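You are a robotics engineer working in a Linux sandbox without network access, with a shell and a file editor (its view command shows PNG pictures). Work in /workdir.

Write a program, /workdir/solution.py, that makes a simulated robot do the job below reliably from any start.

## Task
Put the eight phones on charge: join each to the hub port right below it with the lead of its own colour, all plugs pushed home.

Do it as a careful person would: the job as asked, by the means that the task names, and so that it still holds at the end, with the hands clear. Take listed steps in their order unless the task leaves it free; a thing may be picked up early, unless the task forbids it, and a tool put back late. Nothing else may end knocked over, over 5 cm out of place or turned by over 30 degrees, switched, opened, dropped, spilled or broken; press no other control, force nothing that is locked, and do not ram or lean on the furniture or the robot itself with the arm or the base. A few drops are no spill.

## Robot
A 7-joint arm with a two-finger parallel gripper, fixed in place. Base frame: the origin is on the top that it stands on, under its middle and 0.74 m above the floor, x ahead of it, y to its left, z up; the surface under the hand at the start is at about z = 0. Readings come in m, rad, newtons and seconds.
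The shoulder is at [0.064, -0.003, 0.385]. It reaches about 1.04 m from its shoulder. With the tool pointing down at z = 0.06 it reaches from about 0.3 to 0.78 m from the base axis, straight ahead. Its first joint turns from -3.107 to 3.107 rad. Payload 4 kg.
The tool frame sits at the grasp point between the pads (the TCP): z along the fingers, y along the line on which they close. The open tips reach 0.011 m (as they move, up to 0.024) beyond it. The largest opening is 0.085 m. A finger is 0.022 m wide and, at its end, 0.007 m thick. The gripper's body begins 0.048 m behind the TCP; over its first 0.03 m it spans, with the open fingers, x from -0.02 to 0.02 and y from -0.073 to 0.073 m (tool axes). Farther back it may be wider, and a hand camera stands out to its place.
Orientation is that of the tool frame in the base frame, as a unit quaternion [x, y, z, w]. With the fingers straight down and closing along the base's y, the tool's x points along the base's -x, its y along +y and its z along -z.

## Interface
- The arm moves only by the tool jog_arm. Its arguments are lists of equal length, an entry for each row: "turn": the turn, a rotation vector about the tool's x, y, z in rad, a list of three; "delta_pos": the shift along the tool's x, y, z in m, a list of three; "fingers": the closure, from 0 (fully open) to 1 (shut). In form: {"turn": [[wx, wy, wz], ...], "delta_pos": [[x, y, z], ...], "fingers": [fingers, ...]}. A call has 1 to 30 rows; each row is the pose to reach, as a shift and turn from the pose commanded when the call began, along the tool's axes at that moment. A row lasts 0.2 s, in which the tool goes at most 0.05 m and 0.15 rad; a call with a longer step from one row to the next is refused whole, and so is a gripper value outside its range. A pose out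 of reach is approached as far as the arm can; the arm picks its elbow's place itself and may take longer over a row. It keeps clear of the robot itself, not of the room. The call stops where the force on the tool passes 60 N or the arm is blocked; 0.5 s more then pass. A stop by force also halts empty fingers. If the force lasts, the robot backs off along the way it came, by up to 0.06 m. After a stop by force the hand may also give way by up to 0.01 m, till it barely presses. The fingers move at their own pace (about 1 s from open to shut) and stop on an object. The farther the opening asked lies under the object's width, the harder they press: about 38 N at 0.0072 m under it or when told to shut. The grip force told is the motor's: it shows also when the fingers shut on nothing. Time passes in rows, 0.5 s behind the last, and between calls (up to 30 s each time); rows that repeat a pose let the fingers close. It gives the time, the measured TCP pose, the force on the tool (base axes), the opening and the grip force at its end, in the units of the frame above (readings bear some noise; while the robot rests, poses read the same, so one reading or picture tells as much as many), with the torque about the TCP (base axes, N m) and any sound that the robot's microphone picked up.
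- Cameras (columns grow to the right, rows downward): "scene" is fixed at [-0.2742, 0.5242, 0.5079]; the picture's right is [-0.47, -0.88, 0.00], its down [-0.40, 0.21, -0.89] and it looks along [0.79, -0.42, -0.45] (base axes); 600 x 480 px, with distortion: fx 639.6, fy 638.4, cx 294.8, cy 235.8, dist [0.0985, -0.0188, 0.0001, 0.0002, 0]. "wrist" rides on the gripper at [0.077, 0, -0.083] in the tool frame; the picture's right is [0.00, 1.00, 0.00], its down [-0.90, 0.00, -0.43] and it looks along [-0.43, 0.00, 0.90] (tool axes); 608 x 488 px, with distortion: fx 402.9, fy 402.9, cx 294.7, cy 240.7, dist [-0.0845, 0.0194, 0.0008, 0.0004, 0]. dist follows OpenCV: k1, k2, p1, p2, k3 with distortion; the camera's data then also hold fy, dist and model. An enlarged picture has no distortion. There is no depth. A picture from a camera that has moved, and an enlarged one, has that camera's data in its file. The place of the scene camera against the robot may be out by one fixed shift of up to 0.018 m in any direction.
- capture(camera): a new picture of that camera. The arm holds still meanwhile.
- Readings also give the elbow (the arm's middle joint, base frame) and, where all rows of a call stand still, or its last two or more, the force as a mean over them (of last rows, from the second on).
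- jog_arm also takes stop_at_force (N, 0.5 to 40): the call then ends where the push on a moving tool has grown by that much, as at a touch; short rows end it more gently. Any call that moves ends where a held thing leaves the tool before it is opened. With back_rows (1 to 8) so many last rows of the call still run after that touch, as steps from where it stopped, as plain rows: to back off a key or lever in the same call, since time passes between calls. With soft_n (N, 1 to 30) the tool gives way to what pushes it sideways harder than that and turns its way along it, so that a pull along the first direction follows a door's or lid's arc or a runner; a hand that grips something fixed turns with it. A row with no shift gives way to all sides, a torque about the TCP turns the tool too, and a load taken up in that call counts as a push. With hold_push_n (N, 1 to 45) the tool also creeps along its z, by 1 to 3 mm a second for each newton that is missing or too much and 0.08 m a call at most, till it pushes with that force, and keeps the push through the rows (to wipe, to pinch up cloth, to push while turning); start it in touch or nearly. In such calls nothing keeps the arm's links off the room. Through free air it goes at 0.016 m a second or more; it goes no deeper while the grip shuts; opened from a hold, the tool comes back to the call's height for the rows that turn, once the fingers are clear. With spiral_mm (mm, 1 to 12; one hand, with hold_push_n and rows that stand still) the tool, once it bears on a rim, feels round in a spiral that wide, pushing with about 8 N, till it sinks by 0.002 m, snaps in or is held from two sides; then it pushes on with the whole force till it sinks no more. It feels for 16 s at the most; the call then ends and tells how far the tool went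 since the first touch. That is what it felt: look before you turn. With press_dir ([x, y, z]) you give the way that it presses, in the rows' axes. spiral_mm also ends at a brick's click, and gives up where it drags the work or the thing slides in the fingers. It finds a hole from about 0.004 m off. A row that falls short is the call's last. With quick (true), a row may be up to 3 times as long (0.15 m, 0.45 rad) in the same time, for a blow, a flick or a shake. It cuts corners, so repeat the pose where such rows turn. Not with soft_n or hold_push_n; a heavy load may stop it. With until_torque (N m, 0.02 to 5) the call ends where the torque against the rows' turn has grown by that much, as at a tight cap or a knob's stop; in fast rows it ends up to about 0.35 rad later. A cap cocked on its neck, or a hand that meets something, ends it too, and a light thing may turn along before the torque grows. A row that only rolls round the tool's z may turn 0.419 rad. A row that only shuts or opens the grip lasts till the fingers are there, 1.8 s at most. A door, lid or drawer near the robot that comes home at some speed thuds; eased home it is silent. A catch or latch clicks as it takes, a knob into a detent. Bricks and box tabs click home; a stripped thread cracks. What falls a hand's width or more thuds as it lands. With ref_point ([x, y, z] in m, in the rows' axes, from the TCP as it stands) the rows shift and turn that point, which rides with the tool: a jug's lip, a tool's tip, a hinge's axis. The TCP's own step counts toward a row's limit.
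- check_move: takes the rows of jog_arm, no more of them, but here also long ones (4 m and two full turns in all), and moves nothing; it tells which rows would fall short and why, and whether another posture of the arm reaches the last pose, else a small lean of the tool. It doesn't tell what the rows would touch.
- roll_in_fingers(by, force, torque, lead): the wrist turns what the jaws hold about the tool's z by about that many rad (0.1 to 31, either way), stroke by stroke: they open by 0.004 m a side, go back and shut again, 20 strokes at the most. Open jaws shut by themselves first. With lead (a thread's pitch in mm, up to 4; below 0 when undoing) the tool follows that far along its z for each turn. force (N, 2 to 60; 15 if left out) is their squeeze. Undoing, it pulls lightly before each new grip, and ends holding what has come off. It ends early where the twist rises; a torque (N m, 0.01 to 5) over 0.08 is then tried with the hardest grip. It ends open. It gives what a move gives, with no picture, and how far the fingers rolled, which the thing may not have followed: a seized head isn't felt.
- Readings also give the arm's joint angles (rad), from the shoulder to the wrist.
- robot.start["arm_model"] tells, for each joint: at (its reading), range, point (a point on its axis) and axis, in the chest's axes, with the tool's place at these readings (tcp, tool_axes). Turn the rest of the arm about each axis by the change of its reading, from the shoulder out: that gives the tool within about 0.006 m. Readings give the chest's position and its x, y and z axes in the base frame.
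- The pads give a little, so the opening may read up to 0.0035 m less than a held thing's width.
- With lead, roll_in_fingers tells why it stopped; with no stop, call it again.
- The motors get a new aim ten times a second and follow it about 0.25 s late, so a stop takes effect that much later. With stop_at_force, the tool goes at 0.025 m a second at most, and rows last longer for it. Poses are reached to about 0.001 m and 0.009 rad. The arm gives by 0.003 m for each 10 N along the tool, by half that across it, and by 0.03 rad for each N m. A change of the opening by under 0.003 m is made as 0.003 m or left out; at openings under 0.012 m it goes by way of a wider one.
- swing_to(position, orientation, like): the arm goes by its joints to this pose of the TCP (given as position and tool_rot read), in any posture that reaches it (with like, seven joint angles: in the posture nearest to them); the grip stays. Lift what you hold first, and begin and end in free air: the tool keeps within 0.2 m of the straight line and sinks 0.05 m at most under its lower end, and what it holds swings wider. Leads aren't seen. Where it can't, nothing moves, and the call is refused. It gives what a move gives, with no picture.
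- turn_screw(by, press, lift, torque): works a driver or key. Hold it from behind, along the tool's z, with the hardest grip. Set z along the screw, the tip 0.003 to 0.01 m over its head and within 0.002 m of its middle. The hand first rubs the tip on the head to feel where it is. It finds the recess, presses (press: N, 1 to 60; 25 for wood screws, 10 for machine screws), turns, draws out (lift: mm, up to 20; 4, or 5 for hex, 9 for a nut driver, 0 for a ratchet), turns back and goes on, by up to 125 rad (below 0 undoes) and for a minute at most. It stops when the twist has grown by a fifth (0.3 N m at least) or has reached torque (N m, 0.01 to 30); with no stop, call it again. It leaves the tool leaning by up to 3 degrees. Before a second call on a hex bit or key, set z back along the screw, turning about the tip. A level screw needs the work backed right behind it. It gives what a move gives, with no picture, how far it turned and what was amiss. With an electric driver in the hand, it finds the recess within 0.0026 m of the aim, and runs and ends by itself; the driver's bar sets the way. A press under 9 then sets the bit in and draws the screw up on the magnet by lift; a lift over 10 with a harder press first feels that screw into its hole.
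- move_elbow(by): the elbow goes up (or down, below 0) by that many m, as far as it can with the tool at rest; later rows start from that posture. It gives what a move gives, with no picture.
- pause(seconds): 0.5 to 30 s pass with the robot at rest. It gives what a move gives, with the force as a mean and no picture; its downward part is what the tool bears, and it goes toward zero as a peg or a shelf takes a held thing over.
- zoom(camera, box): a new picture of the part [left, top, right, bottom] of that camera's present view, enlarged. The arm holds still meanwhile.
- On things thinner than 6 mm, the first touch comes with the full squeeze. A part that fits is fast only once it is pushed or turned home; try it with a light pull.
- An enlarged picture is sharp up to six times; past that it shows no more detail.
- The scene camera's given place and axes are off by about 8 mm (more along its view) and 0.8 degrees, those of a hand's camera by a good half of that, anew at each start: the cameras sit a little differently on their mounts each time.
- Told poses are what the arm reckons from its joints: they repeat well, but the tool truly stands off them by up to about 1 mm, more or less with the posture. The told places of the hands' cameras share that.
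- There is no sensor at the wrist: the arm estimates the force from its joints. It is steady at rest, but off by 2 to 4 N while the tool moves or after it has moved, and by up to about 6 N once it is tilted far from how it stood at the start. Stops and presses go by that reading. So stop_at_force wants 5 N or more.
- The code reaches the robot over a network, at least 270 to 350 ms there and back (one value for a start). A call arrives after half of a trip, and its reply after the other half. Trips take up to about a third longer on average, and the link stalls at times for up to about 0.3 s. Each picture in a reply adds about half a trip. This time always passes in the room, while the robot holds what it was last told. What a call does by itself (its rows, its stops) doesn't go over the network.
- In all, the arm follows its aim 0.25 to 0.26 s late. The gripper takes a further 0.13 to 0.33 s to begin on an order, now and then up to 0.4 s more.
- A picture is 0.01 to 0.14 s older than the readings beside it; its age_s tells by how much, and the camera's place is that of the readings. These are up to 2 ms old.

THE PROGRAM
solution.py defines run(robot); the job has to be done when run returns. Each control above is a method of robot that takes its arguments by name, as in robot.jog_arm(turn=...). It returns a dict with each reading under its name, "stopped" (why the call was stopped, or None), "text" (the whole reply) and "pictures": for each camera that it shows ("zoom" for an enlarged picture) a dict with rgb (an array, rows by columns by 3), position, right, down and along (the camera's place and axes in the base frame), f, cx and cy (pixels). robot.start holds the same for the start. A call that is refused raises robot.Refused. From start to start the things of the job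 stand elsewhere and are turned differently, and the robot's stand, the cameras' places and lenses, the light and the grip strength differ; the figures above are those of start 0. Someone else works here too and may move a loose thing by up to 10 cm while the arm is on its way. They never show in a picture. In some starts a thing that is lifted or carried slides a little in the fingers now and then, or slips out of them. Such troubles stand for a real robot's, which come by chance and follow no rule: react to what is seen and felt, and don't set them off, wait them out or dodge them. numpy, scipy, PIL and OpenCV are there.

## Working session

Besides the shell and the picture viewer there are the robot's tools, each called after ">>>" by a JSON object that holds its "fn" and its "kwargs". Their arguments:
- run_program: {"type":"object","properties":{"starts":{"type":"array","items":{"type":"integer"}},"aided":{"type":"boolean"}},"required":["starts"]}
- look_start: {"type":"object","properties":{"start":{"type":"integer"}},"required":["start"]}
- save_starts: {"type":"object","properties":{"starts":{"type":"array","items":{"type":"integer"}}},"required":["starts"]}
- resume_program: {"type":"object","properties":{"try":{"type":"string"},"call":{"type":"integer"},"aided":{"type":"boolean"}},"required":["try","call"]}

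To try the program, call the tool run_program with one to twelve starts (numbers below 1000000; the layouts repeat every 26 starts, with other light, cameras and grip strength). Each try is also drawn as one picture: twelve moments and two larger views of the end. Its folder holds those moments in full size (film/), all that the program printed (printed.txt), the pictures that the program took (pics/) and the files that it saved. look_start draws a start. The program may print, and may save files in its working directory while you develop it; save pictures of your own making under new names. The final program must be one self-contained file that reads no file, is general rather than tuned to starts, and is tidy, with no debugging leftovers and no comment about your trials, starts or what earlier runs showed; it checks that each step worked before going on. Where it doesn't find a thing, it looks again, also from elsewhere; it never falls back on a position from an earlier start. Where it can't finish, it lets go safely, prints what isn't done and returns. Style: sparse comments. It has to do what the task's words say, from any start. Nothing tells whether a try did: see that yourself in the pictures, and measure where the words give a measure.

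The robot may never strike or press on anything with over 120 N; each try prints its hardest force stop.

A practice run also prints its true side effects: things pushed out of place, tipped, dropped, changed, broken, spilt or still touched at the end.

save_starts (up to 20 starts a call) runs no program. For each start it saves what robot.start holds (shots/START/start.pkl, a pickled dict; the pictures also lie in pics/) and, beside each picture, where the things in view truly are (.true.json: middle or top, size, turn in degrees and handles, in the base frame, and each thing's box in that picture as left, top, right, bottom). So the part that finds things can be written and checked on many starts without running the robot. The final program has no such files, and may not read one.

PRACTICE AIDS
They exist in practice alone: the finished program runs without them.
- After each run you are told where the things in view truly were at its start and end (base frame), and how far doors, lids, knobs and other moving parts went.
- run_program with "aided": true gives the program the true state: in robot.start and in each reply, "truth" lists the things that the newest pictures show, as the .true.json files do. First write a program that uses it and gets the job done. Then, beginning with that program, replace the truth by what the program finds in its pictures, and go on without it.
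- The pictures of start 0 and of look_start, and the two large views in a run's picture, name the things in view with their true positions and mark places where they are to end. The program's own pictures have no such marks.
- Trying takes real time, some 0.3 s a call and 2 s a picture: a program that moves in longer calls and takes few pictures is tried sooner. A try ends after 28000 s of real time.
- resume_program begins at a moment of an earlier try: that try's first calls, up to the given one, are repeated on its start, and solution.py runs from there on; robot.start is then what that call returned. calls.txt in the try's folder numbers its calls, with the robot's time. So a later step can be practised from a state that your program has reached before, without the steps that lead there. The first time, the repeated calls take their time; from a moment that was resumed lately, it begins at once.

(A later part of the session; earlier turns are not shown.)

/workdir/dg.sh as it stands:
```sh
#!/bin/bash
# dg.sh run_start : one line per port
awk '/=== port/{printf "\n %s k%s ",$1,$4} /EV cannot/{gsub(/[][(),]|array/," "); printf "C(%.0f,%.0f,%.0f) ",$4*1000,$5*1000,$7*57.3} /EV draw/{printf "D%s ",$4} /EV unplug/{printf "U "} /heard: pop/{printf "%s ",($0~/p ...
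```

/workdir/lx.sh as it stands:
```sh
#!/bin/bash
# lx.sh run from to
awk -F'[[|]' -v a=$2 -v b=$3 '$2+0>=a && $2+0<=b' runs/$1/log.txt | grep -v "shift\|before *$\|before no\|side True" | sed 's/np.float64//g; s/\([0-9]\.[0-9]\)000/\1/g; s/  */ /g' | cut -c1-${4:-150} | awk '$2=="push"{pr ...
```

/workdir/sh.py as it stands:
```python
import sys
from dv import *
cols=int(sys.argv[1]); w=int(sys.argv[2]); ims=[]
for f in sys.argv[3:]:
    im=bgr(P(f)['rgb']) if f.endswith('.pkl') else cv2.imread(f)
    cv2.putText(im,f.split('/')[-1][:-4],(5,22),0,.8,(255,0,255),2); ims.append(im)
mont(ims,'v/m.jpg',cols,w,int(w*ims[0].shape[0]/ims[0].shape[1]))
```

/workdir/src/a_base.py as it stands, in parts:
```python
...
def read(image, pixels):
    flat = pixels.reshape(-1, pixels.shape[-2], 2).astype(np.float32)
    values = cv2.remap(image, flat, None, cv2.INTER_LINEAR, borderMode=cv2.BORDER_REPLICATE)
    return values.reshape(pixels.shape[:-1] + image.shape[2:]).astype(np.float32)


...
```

```bash
cd /workdir && cat t30.py; cat ed.py; ./dg.sh 044_start320 900; grep -n "scan \|park " runs/044_start320/log.txt | cut -c1-170 | head -40
```

```text
from dv import *
import re,sys
# for every own-lead lift (or spread): why
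def views_of(run,n,count): return [V(run+'/p%03d.pkl'%i) for i in range(n-count+1,n+1)]
runs=sorted(glob.glob('runs/03[4579]_start*')+glob.glob('runs/044_start*'))
ims=[]
for run in runs:
    seq=''; k=0; last=None; scans=[]; hist={}; pal=None; done=0
    for l in open(run+'/log.txt'):
        m=re.search(r'=== port (\d)',l)
        if m: k=int(m[1])
        m=re.search(r' scan .* map(\d+)',l)
        if m:
            n=int(m[1]); last=(n,17 if scans and scans[-1]==n-12 else 5); scans.append(n)
        if 'EV unplug' in l: hist[k]=hist.get(k,'')+'U'
        m=re.search(r'park (\d) (lift|drag|spread)',l)
        if m:
            j=int(m[1]); h=hist.get(j,'')
            if j==k and m[2]=='lift' and h and h[-1]!='U' and len(h)<4:
                pal=pal or palette_of(run)
                tm=TableMap(views_of(run,*last),pal); leads=tm.leads(range(k,8))
                if k in leads:
                    ld=leads[k]; w=ld.plugs.get(WIDE)
                    p=P(run+'/p%03d.pkl'%last[0]); a=Arm.__new__(Arm); a.frame=Frame(*p['frame']); hand=Hand(a,pal)
                    st=np.diff(ld.cable,axis=0); curl=wrap(np.diff(np.arctan2(st[:,1],st[:,0]))).sum()
                    why='nowide' if w is None else ' '.join(x for x,c in (('over',turned_over(ld)),('ovl',tm.overlap(w)>MOST_OVERLAP),('reach',hand.best_tilt(w,seat(WIDE,HUB_PORT+k*PITCH*X)) is None),('room',finger_room(w,leads)<0.001)) if c)
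                    print(run[5:],k,h,last,'curl %.1f'%curl,why)
                    im=cv2.copyMakeBorder(draw(tm,{k:ld}),200,200,200,200,0); c=ld.points.mean(0); x,y=int((c[0]+.16)*1000)+200,int(-c[1]*1000)+200
                    im=im[y-105:y+105,x-110:x+110].copy(); cv2.putText(im,'%s %s %s'%(run[5:].replace('start',''),h,why),(3,14),0,.5,(255,0,0),1); ims.append(im)
            hist[j]=h+m[2][0]
    print('   ',run[5:],' '.join(v for v in hist.values() if 'l' in v)[:80]) if 0 else None
    for v in hist.values(): SC.append(v[:5])
import collections; print(collections.Counter(SC).most_common())
ims+=[np.zeros_like(ims[0])]*(-len(ims)%8)
cv2.imwrite('v/m.jpg',np.vstack([np.hstack(ims[i:i+8]) for i in range(0,len(ims),8)]))
import re
def sub(f,a,b,n=1):
    s=open(f).read(); assert s.count(a)>=1,('missing',a[:60]); assert n==0 or s.count(a)==n,('count',s.count(a),a[:60]); open(f,'w').write(s.replace(a,b))
def between(f,a,b,new):
    s=open(f).read(); i=s.index(a); j=len(s) if b is None else s.index(b,i+1); open(f,'w').write(s[:i]+new+s[j:])

 [24|12] k0 d2 l3 S(84,-98,-61) 
 [134|41] k1 d6 S(74,-60,-33) 
 [222|66] k2 S(82,-78,-49) 
 [290|85] k3 l3 l3 l3 l3 l3 l3 l3 <[543|171] t show clearly> <[562|179] t show clearly> l3 l3 <[673|222] o longer there> l3 l3 l3 <[809|271] o longer there> l3 s3 l3 l3 l3 l3 l3 <[1114|381] in the fingers> 
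 [1120|383] k3 <[1164|403] in the fingers> <[1210|423] in the fingers> l3 <[1300|461] t show clearly> <[1343|481] t show clearly> l3 <[1433|519] t show clearly> <[1476|539] t show clearly> l3 <[1542|565] t show clearly> <[1585|585] t show clearly> l3 <[1675|623] t show clearly> <[1718|643] t show clearly> l3 l3 press regrip S(83,-94,-51) <[1917|706] in the fingers> S(85,-92,-52) <[1932|711] in the fingers> U P S(82,-91,-47) <[1973|720] in the fingers> S(85,-89,-49) <[1988|725] in the fingers> U P 
 [2010|731] k3 l3 S(78,-85,-40) <[2080|751] in the fingers> S(80,-82,-40) <[2095|756] in the fingers> U P S(77,-85,-39) <[2135|765] in the fingers> S(77,-84,-39) <[2150|770] in the fingers> U P l3 s3 S(78,-71,-36) <[2287|812] in the fingers> S(80,-68,-36) <[2302|817] in the fingers> U P S(80,-76,-39) <[2343|826] in the fingers> S(82,-72,-39) <[2358|831] in the fingers> U P l3 S(78,-71,-35) <[2448|855] in the fingers> S(78,-70,-36) <[2463|860] in the fingers> U P S(78,-74,-37) <[2503|869] in the fingers> S(78,-73,-37) <[2518|874] in the fingers> 
 [2524|876] k3 S(82,-70,-37) <[2536|881] in the fingers> S(83,-67,-36) <[2551|886] in the fingers> U P l3 S(76,-69,-33) <[2666|922] in the fingers> S(81,-66,-34) <[2681|927] in the fingers> U P S(79,-77,-40) <[2721|936] in the fingers> S(81,-73,-39) <[2736|941] in the fingers> U P l3 S(76,-68,-32) <[2850|977] in the fingers> S(80,-64,-33) <[2865|982] in the fingers> U P S(78,-71,-34) <[2905|991] in the fingers> S(78,-70,-35) <[2920|996] in the fingers> U P l3 s3 l3 S(77,-68,-33) <[3079|1044] in the fingers> 
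 [3085|1046] k4 d4 S(71,-50,-25) 
 [3173|1070] k5 l7 S(88,-88,-53) press regrip 
 [3293|1097] k4 press regrip C(0,0,0) U P C(0,0,0) U P C(0,0,0) U <[3379|1118]  not get there> press regrip C(0,0,0) U P P l5 l5 l4 l4 l4 l4 l4 S(-40,-102,-114) <[3696|1206] d on something> S(27,-97,-33) <[3715|1211] d on something> press regrip S(43,-97,-29) <[3760|1217] d on something> S(36,-94,-45) <[3777|1222] d on something> U P S(22,-152,-64) 
 [3837|1234] k5 press regrip S(69,-104,-39) FORCE <[3915|1249] in the fingers> S(62,-94,-35) <[3930|1254] in the fingers> U P S(62,-113,-43) <[3970|1263] in the fingers> S(63,-111,-48) <[3985|1268] in the fingers> press regrip S(66,-113,-47) <[4029|1274] in the fingers> S(68,-114,131) <[4043|1279] t show clearly> U P l5 press regrip S(72,-106,-37) 
 [4194|1309] k4 press regrip 
 [4228|1314] k6 press regrip S(78,-67,-39) 
 [4326|1334] k7 S(63,-91,-21) 
 [4418|1368] k7 press regrip 

6:[35|17] scan 0:2/0.6 1:2/0.8 2:2/0.7 3:2/0.7 4:2/0.4 5:2/0.7 6:2/0.8 7:2/0.3 map017
7:[35|17] park 2 drag [-0.0153 -0.1963  0.002 ] [ 0.06 -0.41  0.  ] 0.0000
10:[57|23] scan 0:2/0.6 1:2/0.8 2:2/0.7 3:2/0.7 4:2/0.4 5:2/0.7 6:2/0.8 7:2/0.4 map023
11:[57|23] park 3 lift [ 0.1293 -0.1551  0.002 ] [ 0.24 -0.41  0.  ] 0.0000
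14:[81|29] scan 0:2/0.5 1:2/0.8 2:2/0.7 3:2/0.6 4:2/0.3 5:2/0.7 6:2/0.8 7:2/0.4 map029
51:[146|46] scan 1:2/0.8 2:2/0.7 3:2/0.6 4:2/0.4 5:2/0.7 6:2/0.8 7:2/0.3 map046
52:[146|46] park 6 drag [ 0.1997 -0.144   0.002 ] [ 0.18 -0.33  0.  ] 0.0000
55:[168|52] scan 1:2/0.8 2:2/0.7 3:2/0.5 4:2/0.3 5:2/0.7 6:2/0.8 7:2/0.4 map052
92:[234|71] scan 2:2/0.7 3:2/0.6 4:2/0.3 5:2/0.7 6:2/0.8 7:2/0.4 map071
131:[302|90] scan 3:2/0.5 4:2/0.2 5:2/0.7 6:2/0.8 7:2/0.4 map090
132:[302|90] park 3 lift [ 0.235  -0.3726  0.002 ] [ 0.28 -0.41  0.  ] 0.0000
135:[325|96] scan 3:2/0.7 4:2/0.3 5:2/0.7 6:2/0.8 7:2/0.4 map096
136:[325|96] park 3 lift [ 0.2521 -0.3666  0.002 ] [ 0.28 -0.41  0.  ] 0.0000
139:[349|102] scan 3:1/0.8 4:2/0.3 5:2/0.7 6:2/0.8 7:2/0.4 map102
140:[373|114] scan 3:2/0.8 4:2/0.3 5:2/0.7 6:2/0.8 7:2/0.4 map114
141:[373|114] park 3 lift [ 0.3048 -0.3939  0.002 ] [ 0.28 -0.43  0.  ] 0.0000
144:[396|120] scan 3:2/0.8 4:2/0.4 5:2/0.7 6:2/0.8 7:2/0.4 map120
145:[396|120] park 3 lift [ 0.2726 -0.403   0.002 ] [ 0.28 -0.41  0.  ] 0.0000
148:[419|126] scan 3:1/0.5 4:2/0.3 5:2/0.7 6:2/0.8 7:2/0.3 map126
149:[443|138] scan 3:1/0.6 4:2/0.3 5:2/0.7 6:2/0.8 7:2/0.3 map138
150:[443|138] park 3 lift [ 0.2524 -0.3948  0.002 ] [ 0.28 -0.43  0.  ] 0.0000
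153:[466|144] scan 3:1/0.4 4:2/0.3 5:2/0.7 6:2/0.8 7:2/0.2 map144
154:[490|156] scan 3:1/0.7 4:2/0.3 5:2/0.7 6:2/0.8 7:2/0.2 map156
155:[490|156] park 3 lift [ 0.2689 -0.4345  0.002 ] [ 0.28 -0.43  0.  ] 0.0000
158:[514|162] scan 3:2/0.7 4:2/0.4 5:2/0.7 6:2/0.8 7:2/0.4 map162
159:[514|162] park 3 lift [ 0.2559 -0.4143  0.002 ] [ 0.28 -0.41  0.  ] 0.0000
162:[538|168] scan 3:2/0.7 4:2/0.4 5:2/0.7 6:2/0.8 7:2/0.3 map168
168:[557|176] scan 3:2/0.7 4:2/0.3 5:2/0.7 6:2/0.8 7:2/0.3 map176
174:[576|184] scan 3:2/0.7 4:2/0.4 5:2/0.7 6:2/0.8 7:2/0.4 map184
175:[576|184] park 3 lift [ 0.2851 -0.4092  0.002 ] [ 0.28 -0.41  0.  ] 0.0000
178:[599|190] scan 3:1/0.7 4:2/0.4 5:2/0.7 6:2/0.8 7:2/0.4 map190
179:[623|202] scan 3:1/0.7 4:2/0.4 5:2/0.7 6:2/0.8 7:2/0.4 map202
180:[623|202] park 3 lift [ 0.2801 -0.4052  0.002 ] [ 0.28 -0.43  0.  ] 0.0000
183:[646|208] scan 3:1/0.7 4:2/0.3 5:2/0.7 6:2/0.8 7:2/0.4 map208
184:[670|220] scan 3:2/0.7 4:2/0.3 5:2/0.7 6:2/0.8 7:2/0.4 map220
189:[687|227] scan 3:1/0.7 4:2/0.2 5:2/0.7 6:2/0.8 7:2/0.2 map227
190:[711|239] scan 3:1/0.7 4:2/0.2 5:2/0.7 6:2/0.8 7:2/0.2 map239
191:[711|239] park 3 lift [ 0.2816 -0.427   0.002 ] [ 0.28 -0.43  0.  ] 0.0000
194:[734|245] scan 3:1/0.7 4:2/0.4 5:2/0.7 6:2/0.8 7:2/0.3 map245
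195:[758|257] scan 3:1/0.7 4:2/0.4 5:2/0.7 6:2/0.8 7:2/0.3 map257
```

```bash
cd /workdir && cat src/a_base.py
```

```text
"""Join eight phones to the hub ports below them, each with the lead of its colour.

The bench frame has its origin on the table under the first hub port: x runs along the
hub, y into the ports, z up. The hand works with its camera behind the plug.
"""
from collections import Counter, namedtuple

import cv2
import numpy as np
from scipy import ndimage
from scipy.optimize import least_squares, linear_sum_assignment
from scipy.spatial.transform import Rotation

X, Y, Z = np.eye(3)

PORTS = 8
PITCH = 0.066
HUB_PORT = np.array([0.0, 0.0, 0.032])
PHONE_PORT = np.array([0.0, 0.054, 0.0788])
HUB_TOP = 0.051
HUB_OPENING = (0.0133, 0.0057)
PHONE_OPENING = (0.0096, 0.0037)

OPENING = 0.0853
TIP_SHUT = 0.0238
TIP_OPEN = 0.011
FINGER_HALF = 0.011
FINGER_THICK = 0.0073
SHOULDER = np.array([0.06, 0.0, 0.385])
WRIST_TO_TCP = 0.3095
WRIST_REACH = (0.267, 0.725)
JOINT_STIFFNESS = np.array([820.0] * 4 + [440.0] * 3)


class Trouble(Exception):
    """The job cannot go on."""


class Setback(Exception):
    """A step has failed, and may be tried again."""


def turn_z(angle):
    return Rotation.from_rotvec(angle * Z).as_matrix()


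def wrap(angle):
    return (angle + np.pi) % (2 * np.pi) - np.pi


def tool_axes(yaw=0.0, tilt=0.0):
    """The tool behind a plug that points along y turned by yaw, leaning back by tilt."""
    z = np.array([0.0, np.sin(tilt), -np.cos(tilt)])
    x = np.array([0.0, -np.cos(tilt), -np.sin(tilt)])
    return turn_z(yaw) @ np.column_stack([x, np.cross(z, x), z])


def grid(origin, along_columns, along_rows, columns, rows):
    return (np.asarray(origin) + np.arange(columns)[None, :, None] * along_columns
            + np.arange(rows)[:, None, None] * along_rows)


def read(image, pixels):
    flat = pixels.reshape(-1, pixels.shape[-2], 2).astype(np.float32)
    values = cv2.remap(image, flat, None, cv2.INTER_LINEAR, borderMode=cv2.BORDER_REPLICATE)
    return values.reshape(pixels.shape[:-1] + image.shape[2:]).astype(np.float32)


class Frame:
    def __init__(self, origin=(0.0, 0.0, 0.0), yaw=0.0):
        self.origin, self.yaw = np.array(origin, float), float(yaw)
        self.axes = turn_z(yaw)

    def out(self, points):
        return np.asarray(points) @ self.axes.T + self.origin

    def into(self, points):
        return (np.asarray(points) - self.origin) @ self.axes


class View:
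    """A wrist picture, with its camera placed in a given frame and its mount corrected."""

    def __init__(self, picture, frame, mount_error):
        self.picture = picture
        self.rgb = picture['rgb']
        told = np.column_stack([picture[k] for k in ('right', 'down', 'along')])
        self.origin = frame.into(picture['position'] + told @ mount_error[:3])
        self.axes = frame.axes.T @ told @ Rotation.from_rotvec(mount_error[3:]).as_matrix()
        self.focal = np.array([picture['f'], picture.get('fy', picture['f'])])
        self.centre = np.array([picture['cx'], picture['cy']])
        self.dist = np.array(picture.get('dist', np.zeros(5)), float)

    def project(self, points):
        p = (np.asarray(points) - self.origin) @ self.axes
        depth = np.maximum(p[..., 2], 1e-3)
        x, y = np.clip(p[..., 0] / depth, -1.3, 1.3), np.clip(p[..., 1] / depth, -1.3, 1.3)
        k1, k2, p1, p2, k3 = self.dist
        r = x * x + y * y
        gain = 1 + r * (k1 + r * (k2 + r * k3))
        xy = np.stack([x * gain + 2 * p1 * x * y + p2 * (r + 2 * x * x),
                       y * gain + p1 * (r + 2 * y * y) + 2 * p2 * x * y], -1)
        return xy * self.focal + self.centre

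    def sample(self, points, image=None):
        return read(self.rgb if image is None else image, self.project(points))

    def clear(self, points):
        """Which points fall in the picture and clear of the open fingers."""
        at = self.project(points)
        height, width = self.rgb.shape[:2]
        inside = (at > 3).all(-1) & (at[..., 0] < width - 4) & (at[..., 1] < height - 4)
        across, down = np.moveaxis((at - self.centre) / self.focal, -1, 0)
        tip_row, left, right = self.picture.get('fingers', (np.inf, 0, 0))
        return inside & ((down < tip_row) | ((across > left) & (across < right)))


class Arm:
    """Moves in the working frame, and keeps track of the commanded pose."""

    def __init__(self, robot):
        self.robot = robot
        self.reading = robot.start
        self.frame = Frame()
        self.mount_error = np.zeros(6)
        self.calibrated = False
        self.closure = 0.0
        self.yaw = 0.0
        self.picture = None
        self.resync()

    @property
    def position(self):
        return self.frame.into(self.reading['position'])

    @property
    def axes(self):
        return self.frame.axes.T @ Rotation.from_quat(self.reading['tool_rot']).as_matrix()

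    @property
    def tilt(self):
        return float(np.arcsin(self.axes[:, 2] @ turn_z(self.yaw) @ Y))

    @property
    def force(self):
        return np.array(self.reading['force']) @ self.frame.axes

    @property
    def width(self):
        return self.reading['gripper_width']

    def use_frame(self, frame):
        self.yaw += self.frame.yaw - frame.yaw
        self.frame = frame
        self.resync()

    def resync(self):
        self.aim, self.aim_axes, self.doubt = self.position, self.axes, 1.0

    def give(self, force):
        """How far beyond the tool the aim has to lie for the arm to exert that force."""
        model, reading = self.robot.start['arm_model'], self.reading
        turn, shift, levers = np.eye(3), np.array(reading['chest position']), np.zeros((7, 3))
        for i, angle in enumerate(np.subtract(reading['joint angles'], model['at'])):
            point, axis = turn @ model['point'][i] + shift, turn @ model['axis'][i]
            levers[i] = np.cross(axis, reading['position'] - point) @ self.frame.axes
            step = Rotation.from_rotvec(angle * axis).as_matrix()
            turn, shift = step @ turn, step @ (shift - point) + point
        return (levers @ force / JOINT_STIFFNESS) @ levers

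    def stretch(self, position, axes):
        """How far the wrist would be outside its range of reach; at most 0 within it."""
        wrist = self.frame.out(np.asarray(position) - axes[:, 2] * WRIST_TO_TCP)
        distance = np.linalg.norm(wrist - SHOULDER)
        return max(WRIST_REACH[0] - distance, distance - WRIST_REACH[1])

    def within_reach(self, position, axes):
        """The pose, leant about the fingertips toward or from the shoulder as far as the reach demands."""
        outward = (position - self.frame.into(SHOULDER)) * [1, 1, 0]
        pivot = np.cross(outward, Z) / np.linalg.norm(outward) * np.sign(np.linalg.norm(outward) - 0.5)
        for angle in np.arange(0, 0.8, 0.004):
            leant = Rotation.from_rotvec(angle * pivot).as_matrix() @ axes
            shifted = position + 0.02 * (axes - leant)[:, 2]
            if self.stretch(shifted, leant) < 0:
                break
        return shifted, leant

    def wound(self, yaw, position):
        """The yaw, counted the way round that the last joint can turn."""
        outward = position - self.frame.into(SHOULDER)
        least = np.arctan2(outward[1], outward[0]) - np.pi / 2 - 0.4
        return least + (yaw - least) % (2 * np.pi)

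    def travel(self, *poses, step=0.04, **options):
        """Go through (position, yaw, tilt) poses, where a stop is a setback."""
        path, last = [], np.r_[self.aim, self.yaw, self.tilt]
        for position, yaw, tilt in poses:
            goal = np.r_[position, yaw, tilt]
            count = max(np.linalg.norm((goal - last)[:3]) / step, np.linalg.norm((goal - last)[3:]) / 0.11)
            states = np.linspace(last, goal, int(count) + 2)[1:]
            path += [(state[:3], tool_axes(*state[3:])) for state in states]
            last = goal
        if not self.follow(path, **options):
            raise Setback(self.reading['stopped'])

    def follow(self, poses, step=0.04, turn_step=0.12, hold=0, **options):
        """Go through (position, axes) poses along straight lines; False if it was stopped."""
        rows = []
        position, axes = self.aim, self.aim_axes
        for pose in poses:
            goal, goal_axes = self.within_reach(*pose)
            shift = goal - position
            turn = Rotation.from_matrix(goal_axes @ axes.T).as_rotvec()
            count = int(max(1, np.ceil(np.linalg.norm(shift) / step),
                            np.ceil(np.linalg.norm(turn) / turn_step)))
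            rows += [(position + shift * t, Rotation.from_rotvec(turn * t).as_matrix() @ axes)
                     for t in np.arange(1, count + 1) / count]
            position, axes = rows[-1]
        rows += rows[-1:] * hold
        while rows:
            count = 1
            while count < min(len(rows), 30) and np.trace(rows[count][1] @ self.aim_axes.T) > -0.5:
                count += 1
            if not self.jog(rows[:count], **options):
                return False
            rows = rows[count:]
        return True

    def jog(self, rows, loaded=False, **options):
        start, start_axes = self.aim, self.aim_axes
        self.reading = self.robot.jog_arm(
            turn=[Rotation.from_matrix(start_axes.T @ axes).as_rotvec().tolist() for _, axes in rows],
            delta_pos=[((position - start) @ start_axes).tolist() for position, _ in rows],
            fingers=[self.closure] * len(rows), **options)
        self.aim, self.aim_axes = rows[-1]
        self.yaw += wrap(np.arctan2(-self.axes[1, 1], -self.axes[0, 1]) - self.yaw)
        if self.reading['stopped']:
            self.resync()
            return False
        if not loaded:
            self.doubt += 0.02 + (np.linalg.norm(self.aim - start) / 0.15) ** 2
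            error = self.position - self.aim
            gain = 1.0 if np.linalg.norm(error) > 0.003 else self.doubt / (self.doubt + 1)
            self.doubt = max(self.doubt * (1 - gain), 0.1)
            self.aim = self.aim + gain * error
            lean = Rotation.from_matrix(self.axes @ self.aim_axes.T).as_rotvec()
            gain = 1.0 if np.linalg.norm(lean) > 0.03 else 0.3
            self.aim_axes = Rotation.from_rotvec(gain * lean).as_matrix() @ self.aim_axes
        return True

    def move(self, position, axes=None, **options):
        return self.follow([(position, self.aim_axes if axes is None else axes)], **options)

    def set_opening(self, width):
        self.closure = float(np.clip(1 - width / OPENING, 0, 1))

    def swing(self, position, yaw, tilt):
        """Take up the posture with the elbow high and the last joint wound to the working side."""
        goal = self.frame.out(position)
        bearing = np.arctan2(goal[1], goal[0] - SHOULDER[0])
        roll = max(yaw + self.frame.yaw - bearing - np.pi / 2, -2.9)
        orientation = Rotation.from_matrix(self.frame.axes @ tool_axes(yaw, tilt)).as_quat()
        try:
            self.reading = self.robot.swing_to(position=goal.tolist(), orientation=orientation.tolist(),
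                                               like=[bearing, 0.5, 0.0, 1.5, 0.0, 1.1, roll])
        except self.robot.Refused:
            note('EV no swing')
            return self.travel((position, yaw, tilt))
        self.yaw = yaw
        self.resync()

    def view(self, picture):
        return View(picture, self.frame, self.mount_error)

    def look(self):
        picture = self.picture = dict(self.robot.capture(camera='wrist')['pictures']['wrist'])
        picture['tool'] = (self.frame.out(self.position), self.frame.axes @ self.axes)
        view = self.view(picture)
        tip = TIP_OPEN + (TIP_SHUT - TIP_OPEN) * np.sqrt(max(1 - self.width / OPENING, 0))
        margin = 0.002 if self.calibrated else 0.012
        corners = np.array([[FINGER_HALF, 0, tip + margin],
                            [-FINGER_HALF, margin - self.width / 2, tip],
                            [-FINGER_HALF, self.width / 2 - margin, tip]])
        at = (view.project(self.position + corners @ self.axes.T) - view.centre) / view.focal
        picture['fingers'] = (at[0, 1], at[1, 0], at[2, 0])
        return view

    def outlook(self):
        """The last plain picture's camera, moved to where it now is."""
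        origin, axes = self.picture['tool']
        view, turn = View(self.picture, Frame(), self.mount_error), self.axes @ axes.T
        view.origin, view.axes = self.position + turn @ (view.origin - origin), turn @ view.axes
        return view

    def zoom(self, point):
        """An enlarged picture of what lies around a point."""
        view = self.outlook()
        size = np.array(view.rgb.shape[1::-1])
        half = size * min(0.026 / np.linalg.norm(point - view.origin), 0.4)
        middle = np.clip(view.project(point), half, size - half)
        box = np.round(np.r_[middle - half, middle + half]).astype(int).tolist()
        return self.view(self.robot.zoom(camera='wrist', box=box)['pictures']['zoom'])
```

```bash
cd /workdir && ./lx.sh 044_start320 3085 3330 170 | head -120
```

```text
[3085|1046] standoff small 1.1800 0.4 [0. 0.5 0. ] False
[3085|1046] inspect 2 [-0.2, -0.5]
[3085|1046] === port 4 5059.4
[3085|1046] inspect 4 [-1000.0, -1000.0]
[3097|1051] scan 4:2/0.3 5:2/0.7 6:2/0.8 7:2/0.4 map1051
[3097|1051] park 4 drag [ 0.4189 -0.2036 0.002 ] [ 0.4 -0.33 0. ] 0.0
[3103|1052] grip cable 0.0020 tilt 0.15 strain -0.086 [-1.2 0.0017 0.1 ] [ 0.1424 -0.2275 0.1456] [-0. 1.3 -0.7 1. 1. 1.2 0.6]
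[3119|1057] scan 4:2/0.4 5:2/0.7 6:2/0.8 7:2/0.3 map1057
[3122|1059] side 0.9919
[3124|1060] close 4 wide [ 0.1261 -0.2086 0.0042] yaw -2 pitch 1 score 0.98 
[3124|1060] turn 0.0
[3127|1060] grip wide 0.0160 tilt 0.15 strain -0.146 [-0.9029 -1.9987 1.6 ] [ 0.1722 -0.5262 -0.0586] [-0.1 1.1 -0.3 1.3 0.2 0.7 -1.8]
[3132|1061] sight [ 0.1 0. -0.4] 0.1485
5.7/6.9 10.1/5.2 14.4/3.8 
[3138|1061] ! jog_arm None ['heard: snap']
14.1/-0.3 21.4/-0.4 23.8/-0.5 
[3145|1062] standoff wide 0.9400 0.4200 [-0.25 0.5 0. ] False
[3145|1062] inspect 4 [-0.5, -1000.0]
[3150|1065] side 1.0302
[3152|1066] close 4 small [ 0.0711 -0.0496 0.0037] yaw -25 pitch -1 score 0.99 
[3152|1066] turn 0.0
[3155|1066] grip small 0.0121 tilt 0.15 strain -0.189 [-0.7006 -0.399 1.8 ] [ 0.2826 0.365 -0.0587] [ 0.3 1.1 -0.2 1.5 0.1 0.5 -2.4]
[3158|1067] sight [ 0.1 0. -0.7] 0.1483
6.8/4.6 10.4/3.0 
[3163|1067] ! jog_arm None ['heard: snap']
10.9/-0.8 15.5/-1.0 19.8/-1.2 
[3170|1068] standoff wide 0.9300 0.4200 [-0.25 0.5 0. ] False
[3171|1069] standoff small 1.0700 0.3900 [0. 0.5 0. ] False
[3171|1069] inspect 4 [-0.5, -0.5]
[3173|1070] standoff wide 1.1200 0.4200 [-0.25 -0.25 0. ] False
[3173|1070] inspect 3 [0.3, -1000.0]
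[3173|1070] === port 5 5211.4
[3173|1070] inspect 5 [-1000.0, -1000.0]
[3185|1075] scan 5:2/0.7 6:2/0.8 7:2/0.2 map1075
[3185|1075] park 7 lift [ 0.431 -0.0972 0.002 ] [ 0.28 -0.41 0. ] 0.0
[3191|1076] grip cable 0.0016 tilt 0.15 strain -0.057 [-1.6024 -1.6977 1.5 ] [0.3149 0.0317 0.2456] [ 0.2 1.4 -0.7 0.9 0.9 1.2 0.9]
[3209|1081] scan 5:2/0.7 6:2/0.8 7:2/0.6 map1081
[3212|1083] side 1.0029
[3214|1084] close 5 wide [ 0.1375 -0.041 0.0042] yaw 9 pitch 1 score 0.97 
[3214|1084] turn 0.0
[3217|1084] grip wide 0.0160 tilt 0.15 strain -0.028 [-0.2996 0.3004 -0.2 ] [-0.4275 -0.1361 0.1857] [ 0.2 1.4 -0.3 0.7 0.2 1.1 -1.8]
[3222|1085] sight [ 0. 0. -0.4] 0.1505
5.5/6.8 9.1/5.2 13.8/3.8 
[3228|1085] ! jog_arm None ['heard: snap']
14.1/-0.5 21.3/-0.7 
[3234|1086] standoff wide 1.0100 0.4300 [-0.25 -0.25 0. ] False
[3234|1086] inspect 5 [0.3, -1000.0]
[3239|1089] side 1.0354
[3241|1090] close 5 small [ 0.0879 -0.088 0.0037] yaw -53 pitch -1 score 1.02 
[3241|1090] turn 0.0
[3244|1090] grip small 0.0121 tilt 0.15 strain -0.141 [-0.6014 -0.9991 0.6 ] [ 0.06 -0.3745 -0.1596] [ 0.3 1.1 -0. 1.3 -0. 0.5 -2.8]
[3247|1091] sight [ 0.1 0. -0.4] 0.1477
6.7/4.8 9.1/2.9 
[3252|1091] ! jog_arm None ['heard: snap']
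11.7/-0.5 16.5/-0.7 19.8/-0.9 
[3259|1092] standoff wide 0.9900 0.4300 [-0.25 -0.5 0. ] False
[3260|1093] standoff small 1.1200 0.4 [0. 0.25 0. ] False
[3260|1093] inspect 5 [0.5, -0.2]
[3260|1093] EV press
[3264|1093] grip wide 0.0160 tilt 0.15 strain -0.157 [-1.2033 -2.2983 0.6 ] [-0.0718 0.8048 -0.0544] [ 0.3 1.1 -0.3 1.4 0.2 0.6 -2.1]
4.5/0.4 8.2/0.5 12.2/0.4 15.7/0.2 19.1/0.1 22.9/0.3 26.4/0.2 
[3273|1093] EV pull 0.0404
[3274|1093] EV regrip
7.6/3.2 10.9/3.1 15.0/2.9 18.4/3.1 22.2/3.0 26.1/2.9 28.5/2.8 
[3289|1094] standoff wide 0.9800 0.4400 [ 0. -0.5 0. ] False
[3290|1095] standoff small 1.1100 0.4 [0.25 0.25 0. ] False
[3290|1095] inspect 5 [0.5, -0.2]
[3292|1096] standoff wide 0.9300 0.4400 [ 0. -0.5 0. ] False
[3293|1097] standoff small 1.0800 0.3800 [0.25 0.5 0. ] False
[3293|1097] inspect 4 [0.5, -0.5]
[3293|1097] === port 4 5413.8
[3294|1098] standoff wide 0.9300 0.4300 [ 0. -0.5 0. ] False
[3295|1099] standoff small 1.0800 0.3800 [0.25 0.25 0. ] False
[3295|1099] inspect 4 [0.5, -0.2]
[3295|1099] EV press
[3299|1099] grip wide 0.0164 tilt 0.15 strain -0.216 [ 1.2965 -2.4019 1.3 ] [ 1.1247 -1.6019 0.3456] [ 0.3 1. -0.3 1.6 0.2 0.5 -2.2]
2.6/0.4 5.5/0.2 10.5/-0.2 10.5/-0.6 15.9/-0.7 19.5/-1.0 
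[3307|1099] EV pull 0.0898
[3308|1099] EV regrip
7.0/3.9 11.1/3.8 15.2/3.7 18.6/3.4 21.5/3.3 25.2/3.2 28.8/3.0 
[3323|1100] standoff wide 0.9100 0.4500 [-0.5 0.25 0. ] False
[3324|1101] standoff small 1.0500 0.4100 [ 0.25 -1.5 0. ] True
[3324|1101] inspect 4 [-0.2, -1000.0]
```

```bash
cd /workdir && for r in runs/03[4579]_start* runs/044_start*; do n=$(grep -c "EV press" $r/log.txt); [ $n -gt 0 ] && echo -n "$(basename $r):$n "; done; echo; cat > t40.py <<'E'
import glob,re,collections
W=collections.Counter();S=collections.Counter()
for r in sorted(glob.glob('runs/03[4579]_start*')+glob.glob('runs/044_start*')):
    if r.endswith('044_start320'): continue
    for l in open(r+'/log.txt'):
        m=re.search(r'inspect (\d) \[(.*), (.*)\]',l)
        if m:
            W[float(m[2])]+=1;S[float(m[3])]+=1
print(sorted(W.items()));print(sorted(S.items()))
E
python3 t40.py; python3 sh.py 4 400 runs/044_start320/p1068.pkl runs/044_start320/p1069.pkl runs/044_start320/p1098.pkl runs/044_start320/p1099.pkl runs/044_start320/p1100.pkl runs/044_start320/p1101.pkl runs/044_start320/p1102.pkl runs/044_start320/p1103.pkl
```

```text
034_start208:1 034_start230:1 035_start266:2 037_start297:1 037_start311:2 044_start320:11 
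[(-1000.0, 511), (-2.0, 10), (-1.8, 3), (-1.5, 36), (-1.2, 136), (-1.0, 231), (-0.8, 179), (-0.5, 356), (-0.2, 416), (-0.0, 142), (0.3, 14), (0.7, 1), (1.5, 2), (2.0, 1), (4.5, 1), (4.8, 1), (5.0, 1)]
[(-1000.0, 1013), (-2.0, 4), (-1.8, 13), (-1.5, 46), (-1.2, 180), (-1.0, 395), (-0.8, 288), (-0.5, 84), (-0.2, 13), (-0.0, 5)]
```

View /workdir/v/m.jpg

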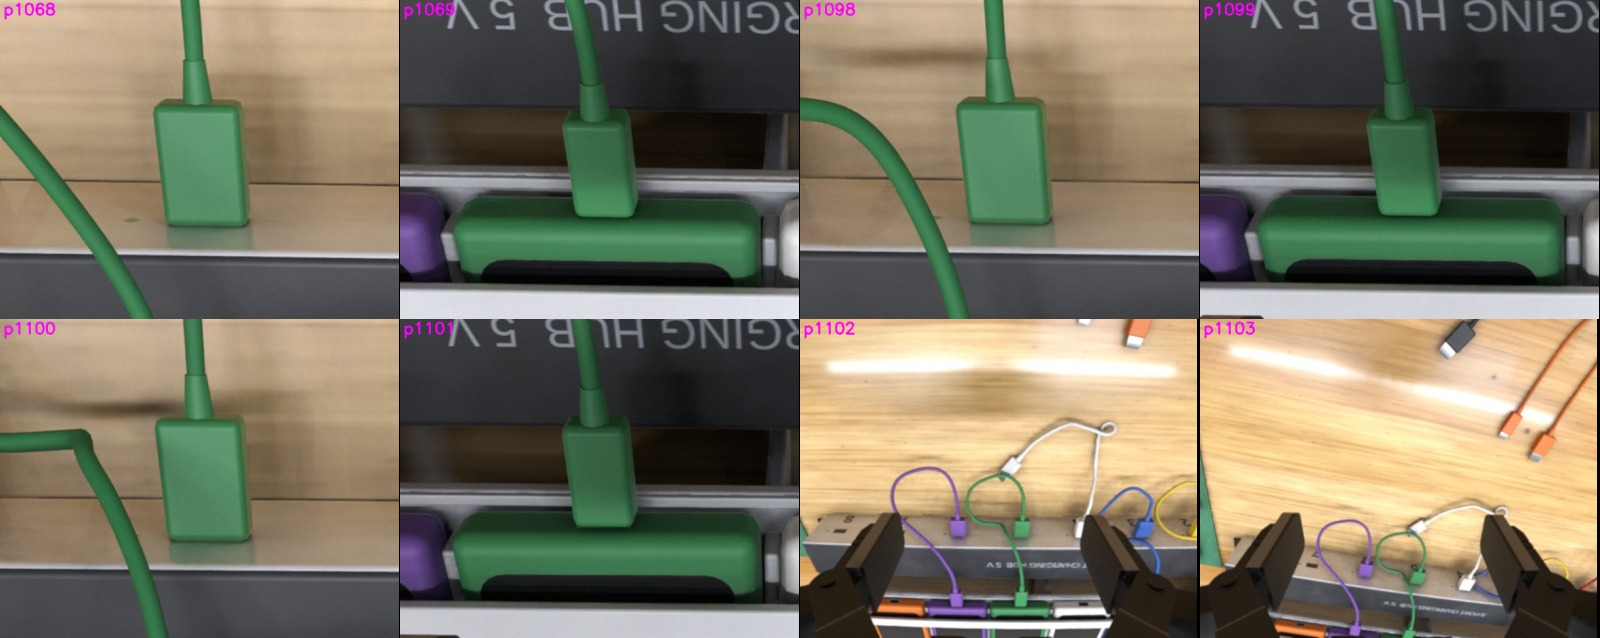

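```bash
cd /workdir && cat > t41.py <<'E'
import glob,re,collections
C=collections.Counter()
for r in sorted(glob.glob('runs/03[3-9]_start*')+glob.glob('runs/04*_start*')):
    for l in open(r+'/log.txt'):
        m=re.search(r'^\[(\d+)\|(\d+)\] standoff (\w+) ([\d.]+) ([\d.]+) \[(.*)\] (True|False)',l)
        if m:
            s=float(m[4]); C[m[3],m[7],round(s,1)]+=1
            if m[7]=='True' and s>0.6: print(r[5:],l.strip())
for k in ('wide','small'):
  for g in ('True','False'): print(k,g,sorted((s,n) for (a,b,s),n in C.items() if a==k and b==g))
E
python3 t41.py; for r in 034_start208 034_start230 035_start266 037_start297 037_start311; do echo $r; grep -B9 -A1 "EV press" runs/$r/log.txt | grep "push\|snap\|inspect\|press\|EV" | cut -c1-70 | tr '\n' ';' | sed 's/  */ /g; s/000 / /g' | cut -c1-900; echo; done; sed -n '/^def find_port/,/^def /p' src/b_bench.py
```

```text
041_start303 [996|270] standoff small 0.6900 0.4300 [ 0.5  -8.75  0.  ] True
044_start320 [3324|1101] standoff small 1.0500 0.4100 [ 0.25 -1.5   0.  ] True
wide True []
wide False [(0.2, 2), (0.3, 97), (0.4, 78), (0.5, 9), (0.6, 1), (0.7, 6), (0.8, 16), (0.9, 512), (1.0, 1420), (1.1, 996), (1.2, 322)]
small True [(0.3, 2), (0.4, 34), (0.5, 28), (0.6, 4), (0.7, 1), (1.1, 1)]
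small False [(0.3, 1), (0.5, 2), (0.6, 77), (0.7, 110), (1.0, 97), (1.1, 656), (1.2, 562), (1.3, 325)]
034_start208
[890|249] push 9 8.8 3.9 False [-0.6 0.6] [1.4 2. ];[891|249] push 13 14.2 2.7 False [-0.8 0.6] [1.7 0.8];[892|249] push 17 18.0 2.3 False [-0.9 0.8] [0. 1.6];[893|249] push 21 21.7 1.7 False [-1.1 1. ] [0.1 2.1];[894|249] push 25 25.7 1.2 False [-1.2 1.2] [0. 2.4];[895|249] push 28 27.5 0.4 False [-1. 2.] [0.1 0.5];[897|249] EV pull 0.1106;[902|250] inspect 7 [5.0, -1000.0];[902|250] EV press;

034_start230
[817|237] push 5 6.5 6.8 False [-0.8 0.4] [-0.1 1.8];[818|237] push 9 11.3 5.9 False [-1.1 0.9] [0.9 1.2];[819|237] push 13 15.4 4.8 False [-1.1 0.5] [0.3 1.4];[820|237] push 17 18.9 4.0 False [-1.3 0.4] [0.5 1.5];[821|237] push 21 21.1 2.7 False [-1.3 2. ] [-0.1 0.7];[822|237] push 25 21.2 -1.5 False [-1.8 2.2] [-0.7 0.9];[824|237] EV pull 0.0710;[829|238] inspect 7 [1.5, -1000.0];[829|238] EV press;

035_start266
[1500|416] push 9 11.2 5.8 False [-0.3 1.1] [ 0.4 -0.6];[1501|416] push 13 15.0 5.7 False [-0.4 1.3] [ 1.3 -1.3];[1502|416] push 17 18.6 5.4 False [-0.6 1.8] [ 1.4 -0.7];[1503|416] push 21 22.3 5.0 False [-0.7 2.3] [ 2.4 -1.2];[1504|416] push 25 21.6 1.7 False [-1.2 3.9] [ 0.3 -1.2];[1505|416] push 28 26.5 0.8 False [-1. 4.6] [ 1.1 -2.5];[1507|416] EV pull 0.0929;[1512|417] inspect 7 [4.5, -1000.0];[1512|417] EV press;[1518|417] push 9 11.4 4.3 False [-0.4 0.3] [ 0.8 -0.3];[1519|417] push 13 15.0 3.7 False [-0.2 0.4] [-0.7 0.8];[1520|417] push 17 18.7 3.3 False [-0.2 0.5] [-0.5 1.3];[1521|417] push 21 22.6 2.7 False [-0.5 0.5] [-2.1 1.6];[1522|417] push 25 27.3 2.3 False [-0.5 0.7] [-1.1 1.1];[1523|417] push 28 26.3 0.7 False [-0.7 0.9] [-4.9 2.9];[1525|417] EV pull 0.0513;[1530|418] inspect 7 [1.5, -1000.0];[1530|418] EV press;

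037_start297
[555|155] push 5 5.6 5.8 False [-0.2 1.8] [-0.6 -2.3];[556|155] push 9 10.2 3.7 False [-0.1 2. ] [ 1.2 -2.1];[557|155] push 13 14.6 3.0 False [-0.2 2.2] [ 0.3 -1.4];[558|155] push 17 18.5 1.1 False [-0.2 2.9] [ 0.8 -3.1];[559|155] push 21 15.6 -4.4 False [-0.5 3.7] [-4.1 -0.6];[561|155] EV pull 0.1245;[566|156] inspect 6 [4.8, -1000.0];[566|156] EV press;

037_start311
[1160|352] push 5 4.8 5.5 False [-0.7 0.4] [ 0.8 -0.6];[1161|352] push 9 9.2 5.0 False [-0.6 0.3] [0.3 0.5];[1162|352] push 13 12.8 3.7 False [-0.6 0.4] [ 1. -0.2];[1163|352] push 17 17.4 2.9 False [-0.9 0.8] [ 1.3 -0.6];[1164|352] push 21 19.8 1.0 False [-1. 2.3] [ 0.9 -1.6];[1165|352] push 25 23.1 -2.2 False [-0.9 2.7] [ 2.5 -2.3];[1167|352] EV pull 0.0536;[1172|353] inspect 7 [2.0, -1000.0];[1172|353] EV press;[2336|700] push 5 4.2 5.6 False [-0.7 0. ] [-1.2 -0.1];[2337|700] push 9 9.4 4.6 False [-0.5 0.2] [ 0.1 -1.4];[2338|700] push 13 14.5 4.3 False [-0.7 0.4] [ 0.1 -1. ];[2339|700] push 17 16.5 2.0 False [-0.8 1.1] [-0.4 -0.7];[2340|700] push 21 18.1 -1.8 False [-0.9 1.4] [-0.8 0.5];[2342|700] EV pull 0.0352;[2347|701] inspect 6 [0.7, -1000.0];[2347|701] EV press;

def find_port(view, centre, opening, radius):
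    """The dark opening of a port near its expected centre, as a point of that face; or None."""
    res = 0.00025
    half = np.round(np.array(opening) / 2 / res).astype(int)
    rim = (6, 4) if opening == HUB_OPENING else (3, 3)
    template = np.ones(2 * (half + rim)[::-1] + 1, np.float32)
    template[rim[1]:-rim[1], rim[0]:-rim[0]] = 0
    reach = half + rim + int(radius / res)
    points = grid(centre - res * (reach[0] * X + reach[1] * Z), res * X, res * Z, *(2 * reach + 1))
    sight = centre - view.origin
    if sight[1] < 0.35 * np.linalg.norm(sight) or not view.clear(points[::reach[1], ::reach[0]]).all():
        return None
    patch = view.sample(points).mean(2)
    score = cv2.matchTemplate(patch, cv2.GaussianBlur(template, (0, 0), 1.5), cv2.TM_CCOEFF_NORMED)
    row, column = np.unravel_index(score.argmax(), score.shape)
    if score.max() < 0.65 or not (0 < row < score.shape[0] - 1 and 0 < column < score.shape[1] - 1):
        return None
    shift = [peak(score[row], column), peak(score[:, column], row)] - (np.array(score.shape) - 1) / 2
    return centre + res * (shift[0] * X + shift[1] * Z)


def peak(values, index):
```

```bash
cd /workdir && cat > t42.py <<'E'
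import glob,re,collections,numpy as np
rows=[]
for r in sorted(glob.glob('runs/03[3-9]_start*')+glob.glob('runs/04*_start*')):
    L=open(r+'/log.txt').read().split('\n')
    for i,l in enumerate(L):
        m=re.search(r'^\[(\d+)\|(\d+)\] standoff (\w+) ([\d.]+) ([\d.]+) \[(.*)\] (True|False)',l)
        if m:
            k=next(re.search(r'inspect (\d)',x)[1] for x in L[i:i+8] if 'inspect' in x)
            rows.append((float(m[4]),m[3],int(k),m[7],r[5:],int(m[2]),float(m[5]),m[6]))
for kind in('small','wide'):
  for k in range(8):
    s=np.array([r[0] for r in rows if r[1]==kind and r[2]==k and r[3]=='False' and r[0]>(.45 if kind=='small' else .6)])
    print(kind,k,len(s),np.round(np.percentile(s,[0,2,10,50,100]),2))
for r in sorted(rows):
    if r[3]=='False' and ((r[1]=='small' and r[0]<0.6) or (r[1]=='wide' and .5<r[0]<.8)): print(r)
E
python3 t42.py
```

```text
small 0 231 [1.   1.1  1.11 1.14 1.21]
small 1 223 [1.2  1.21 1.23 1.26 1.29]
small 2 249 [1.04 1.07 1.09 1.14 1.22]
small 3 218 [1.21 1.23 1.25 1.26 1.3 ]
small 4 237 [0.97 0.99 1.01 1.06 1.15]
small 5 223 [1.05 1.05 1.07 1.11 1.2 ]
small 6 259 [1.01 1.19 1.21 1.24 1.28]
small 7 189 [0.52 0.6  0.62 0.65 0.7 ]
wide 0 341 [0.75 0.91 1.   1.04 1.14]
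wide 1 450 [0.61 0.98 1.06 1.11 1.19]
wide 2 377 [0.92 0.96 1.   1.04 1.17]
wide 3 388 [0.83 0.94 0.98 1.02 1.14]
wide 4 346 [0.78 0.85 0.89 0.93 1.02]
wide 5 375 [0.69 0.92 0.95 0.98 1.05]
wide 6 559 [0.7  0.98 1.06 1.15 1.24]
wide 7 437 [0.65 0.89 0.93 0.97 1.04]
(0.31, 'small', 4, 'False', '037_start311', 794, 0.19, ' 0.75 -8.    0.  ')
(0.51, 'wide', 7, 'False', '042_start311', 1360, 0.36, ' 2.   -7.75  0.  ')
(0.52, 'small', 7, 'False', '037_start311', 401, 0.3, '1.5  0.25 0.  ')
(0.54, 'small', 7, 'False', '037_start311', 399, 0.3, '1.5  0.25 0.  ')
(0.59, 'small', 7, 'False', '035_start264', 178, 0.34, '-0.5   1.75  0.  ')
(0.61, 'wide', 1, 'False', '040_start304', 371, 0.31, '-1.75 -3.    0.  ')
(0.65, 'wide', 7, 'False', '035_start272', 200, 0.37, '-1.75 -4.5   0.  ')
(0.69, 'wide', 5, 'False', '040_start303', 926, 0.5, '0.5 1.  0. ')
(0.7, 'wide', 5, 'False', '040_start304', 1017, 0.35, ' 2.   -1.25  0.  ')
(0.7, 'wide', 5, 'False', '040_start304', 1019, 0.36, ' 2. -1.  0.')
(0.7, 'wide', 6, 'False', '037_start297', 156, 0.33, '-2.   -4.75  0.  ')
(0.73, 'wide', 7, 'False', '042_start311', 311, 0.45, '-1.5   0.75  0.  ')
(0.75, 'wide', 0, 'False', '042_start272', 246, 0.46, '0. 0. 0.')
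(0.76, 'wide', 0, 'False', '042_start272', 42, 0.45, '0. 0. 0.')
(0.76, 'wide', 1, 'False', '044_start330', 72, 0.43, '0.  0.5 0. ')
(0.77, 'wide', 7, 'False', '042_start311', 305, 0.38, '-0.5  2.   0. ')
(0.78, 'wide', 4, 'False', '044_start320', 1212, 0.38, ' 1.5  -1.25  0.  ')
(0.78, 'wide', 4, 'False', '044_start320', 1223, 0.37, ' 1.5  -0.75  0.  ')
(0.79, 'wide', 0, 'False', '042_start272', 69, 0.43, '0.25 0.   0.  ')
```

```bash
cd /workdir && cat >> t42.py <<'E'
print()
A=collections.defaultdict(list)
for r in sorted(rows):
    if r[3]=='True': A[r[2]].append((r[0],r[6],r[7].split()[1]))
for k in A: print(k,' '.join('%.2f/%.2f/%s'%x for x in A[k]))
E
python3 t42.py | tail -8 | cut -c1-500; grep -n "^\[[0-9]*|\(399\|401\|400\|402\)\]" runs/037_start311/log.txt | cut -c1-120 | head -20; python3 sh.py 4 400 runs/037_start311/p399.pkl runs/037_start311/p401.pkl runs/035_start264/p178.pkl runs/037_start311/p794.pkl
```

```text
2 0.35/0.26/-0.5 0.38/0.28/-0.5 0.39/0.32/-0.75 0.41/0.32/-0.5 0.41/0.32/-1.25 0.43/0.33/-0.75 0.45/0.33/-1. 0.46/0.34/-1. 0.47/0.36/-1.
6 0.35/0.28/1. 0.39/0.28/1.25 0.39/0.27/-0.25 0.40/0.28/1.25 0.41/0.33/1.5 0.41/0.28/-0.75 0.44/0.31/-0.75 0.45/0.35/0.75 0.45/0.36/1. 0.50/0.37/-8. 0.55/0.41/-7.75 0.69/0.43/-8.75
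1 0.36/0.27/1.5 0.37/0.27/-0.75 0.39/0.31/-1.25 0.41/0.31/-0.5 0.42/0.33/-1. 0.44/0.36/-0.75 0.45/0.36/-1. 0.46/0.36/1.5 0.47/0.39/-6.
5 0.36/0.28/-2.5 0.37/0.28/-0.5 0.41/0.31/-1.25 0.42/0.31/-0.5 0.42/0.31/-5.5 0.43/0.34/-0.75
4 0.39/0.30/-0.5 1.05/0.41/-1.5
0 0.40/0.31/-0.25 0.41/0.31/-1. 0.41/0.31/-0.75 0.42/0.31/-0.5 0.42/0.31/-0.75 0.42/0.33/-0.75 0.43/0.33/-0.75 0.45/0.38/-1.25
3 0.41/0.28/-5.75 0.42/0.29/1.5 0.44/0.31/-5.5 0.49/0.32/-5.25 0.50/0.37/-5.5 0.53/0.37/-6. 0.54/0.39/-5.75 0.55/0.40/-4.75
7 0.46/0.31/-5. 0.47/0.31/-0.25 0.48/0.31/-5. 0.48/0.35/-1.25 0.48/0.32/0. 0.48/0.31/-0.25 0.49/0.33/-1.25 0.50/0.36/-0.5 0.50/0.31/-4.5 0.51/0.36/-1. 0.51/0.33/-4.5 0.52/0.37/-0.75 0.53/0.36/-1. 0.54/0.37/-1.25 0.55/0.36/-5. 0.55/0.37/-0.75
507:[1356|399] standoff small 0.5400 0.3000 [1.5  0.25 0.  ] False
508:[1356|399] inspect 7 [-2.0, -0.2]
509:[1357|400] standoff wide 0.9600 0.4100 [-0.5  2.   0. ] False
510:[1358|401] standoff small 0.5200 0.3000 [1.5  0.25 0.  ] False
511:[1358|401] inspect 7 [-2.0, -1000.0]
512:[1360|402] standoff wide 1.1100 0.4300 [-0.25  0.5   0.  ] False
```

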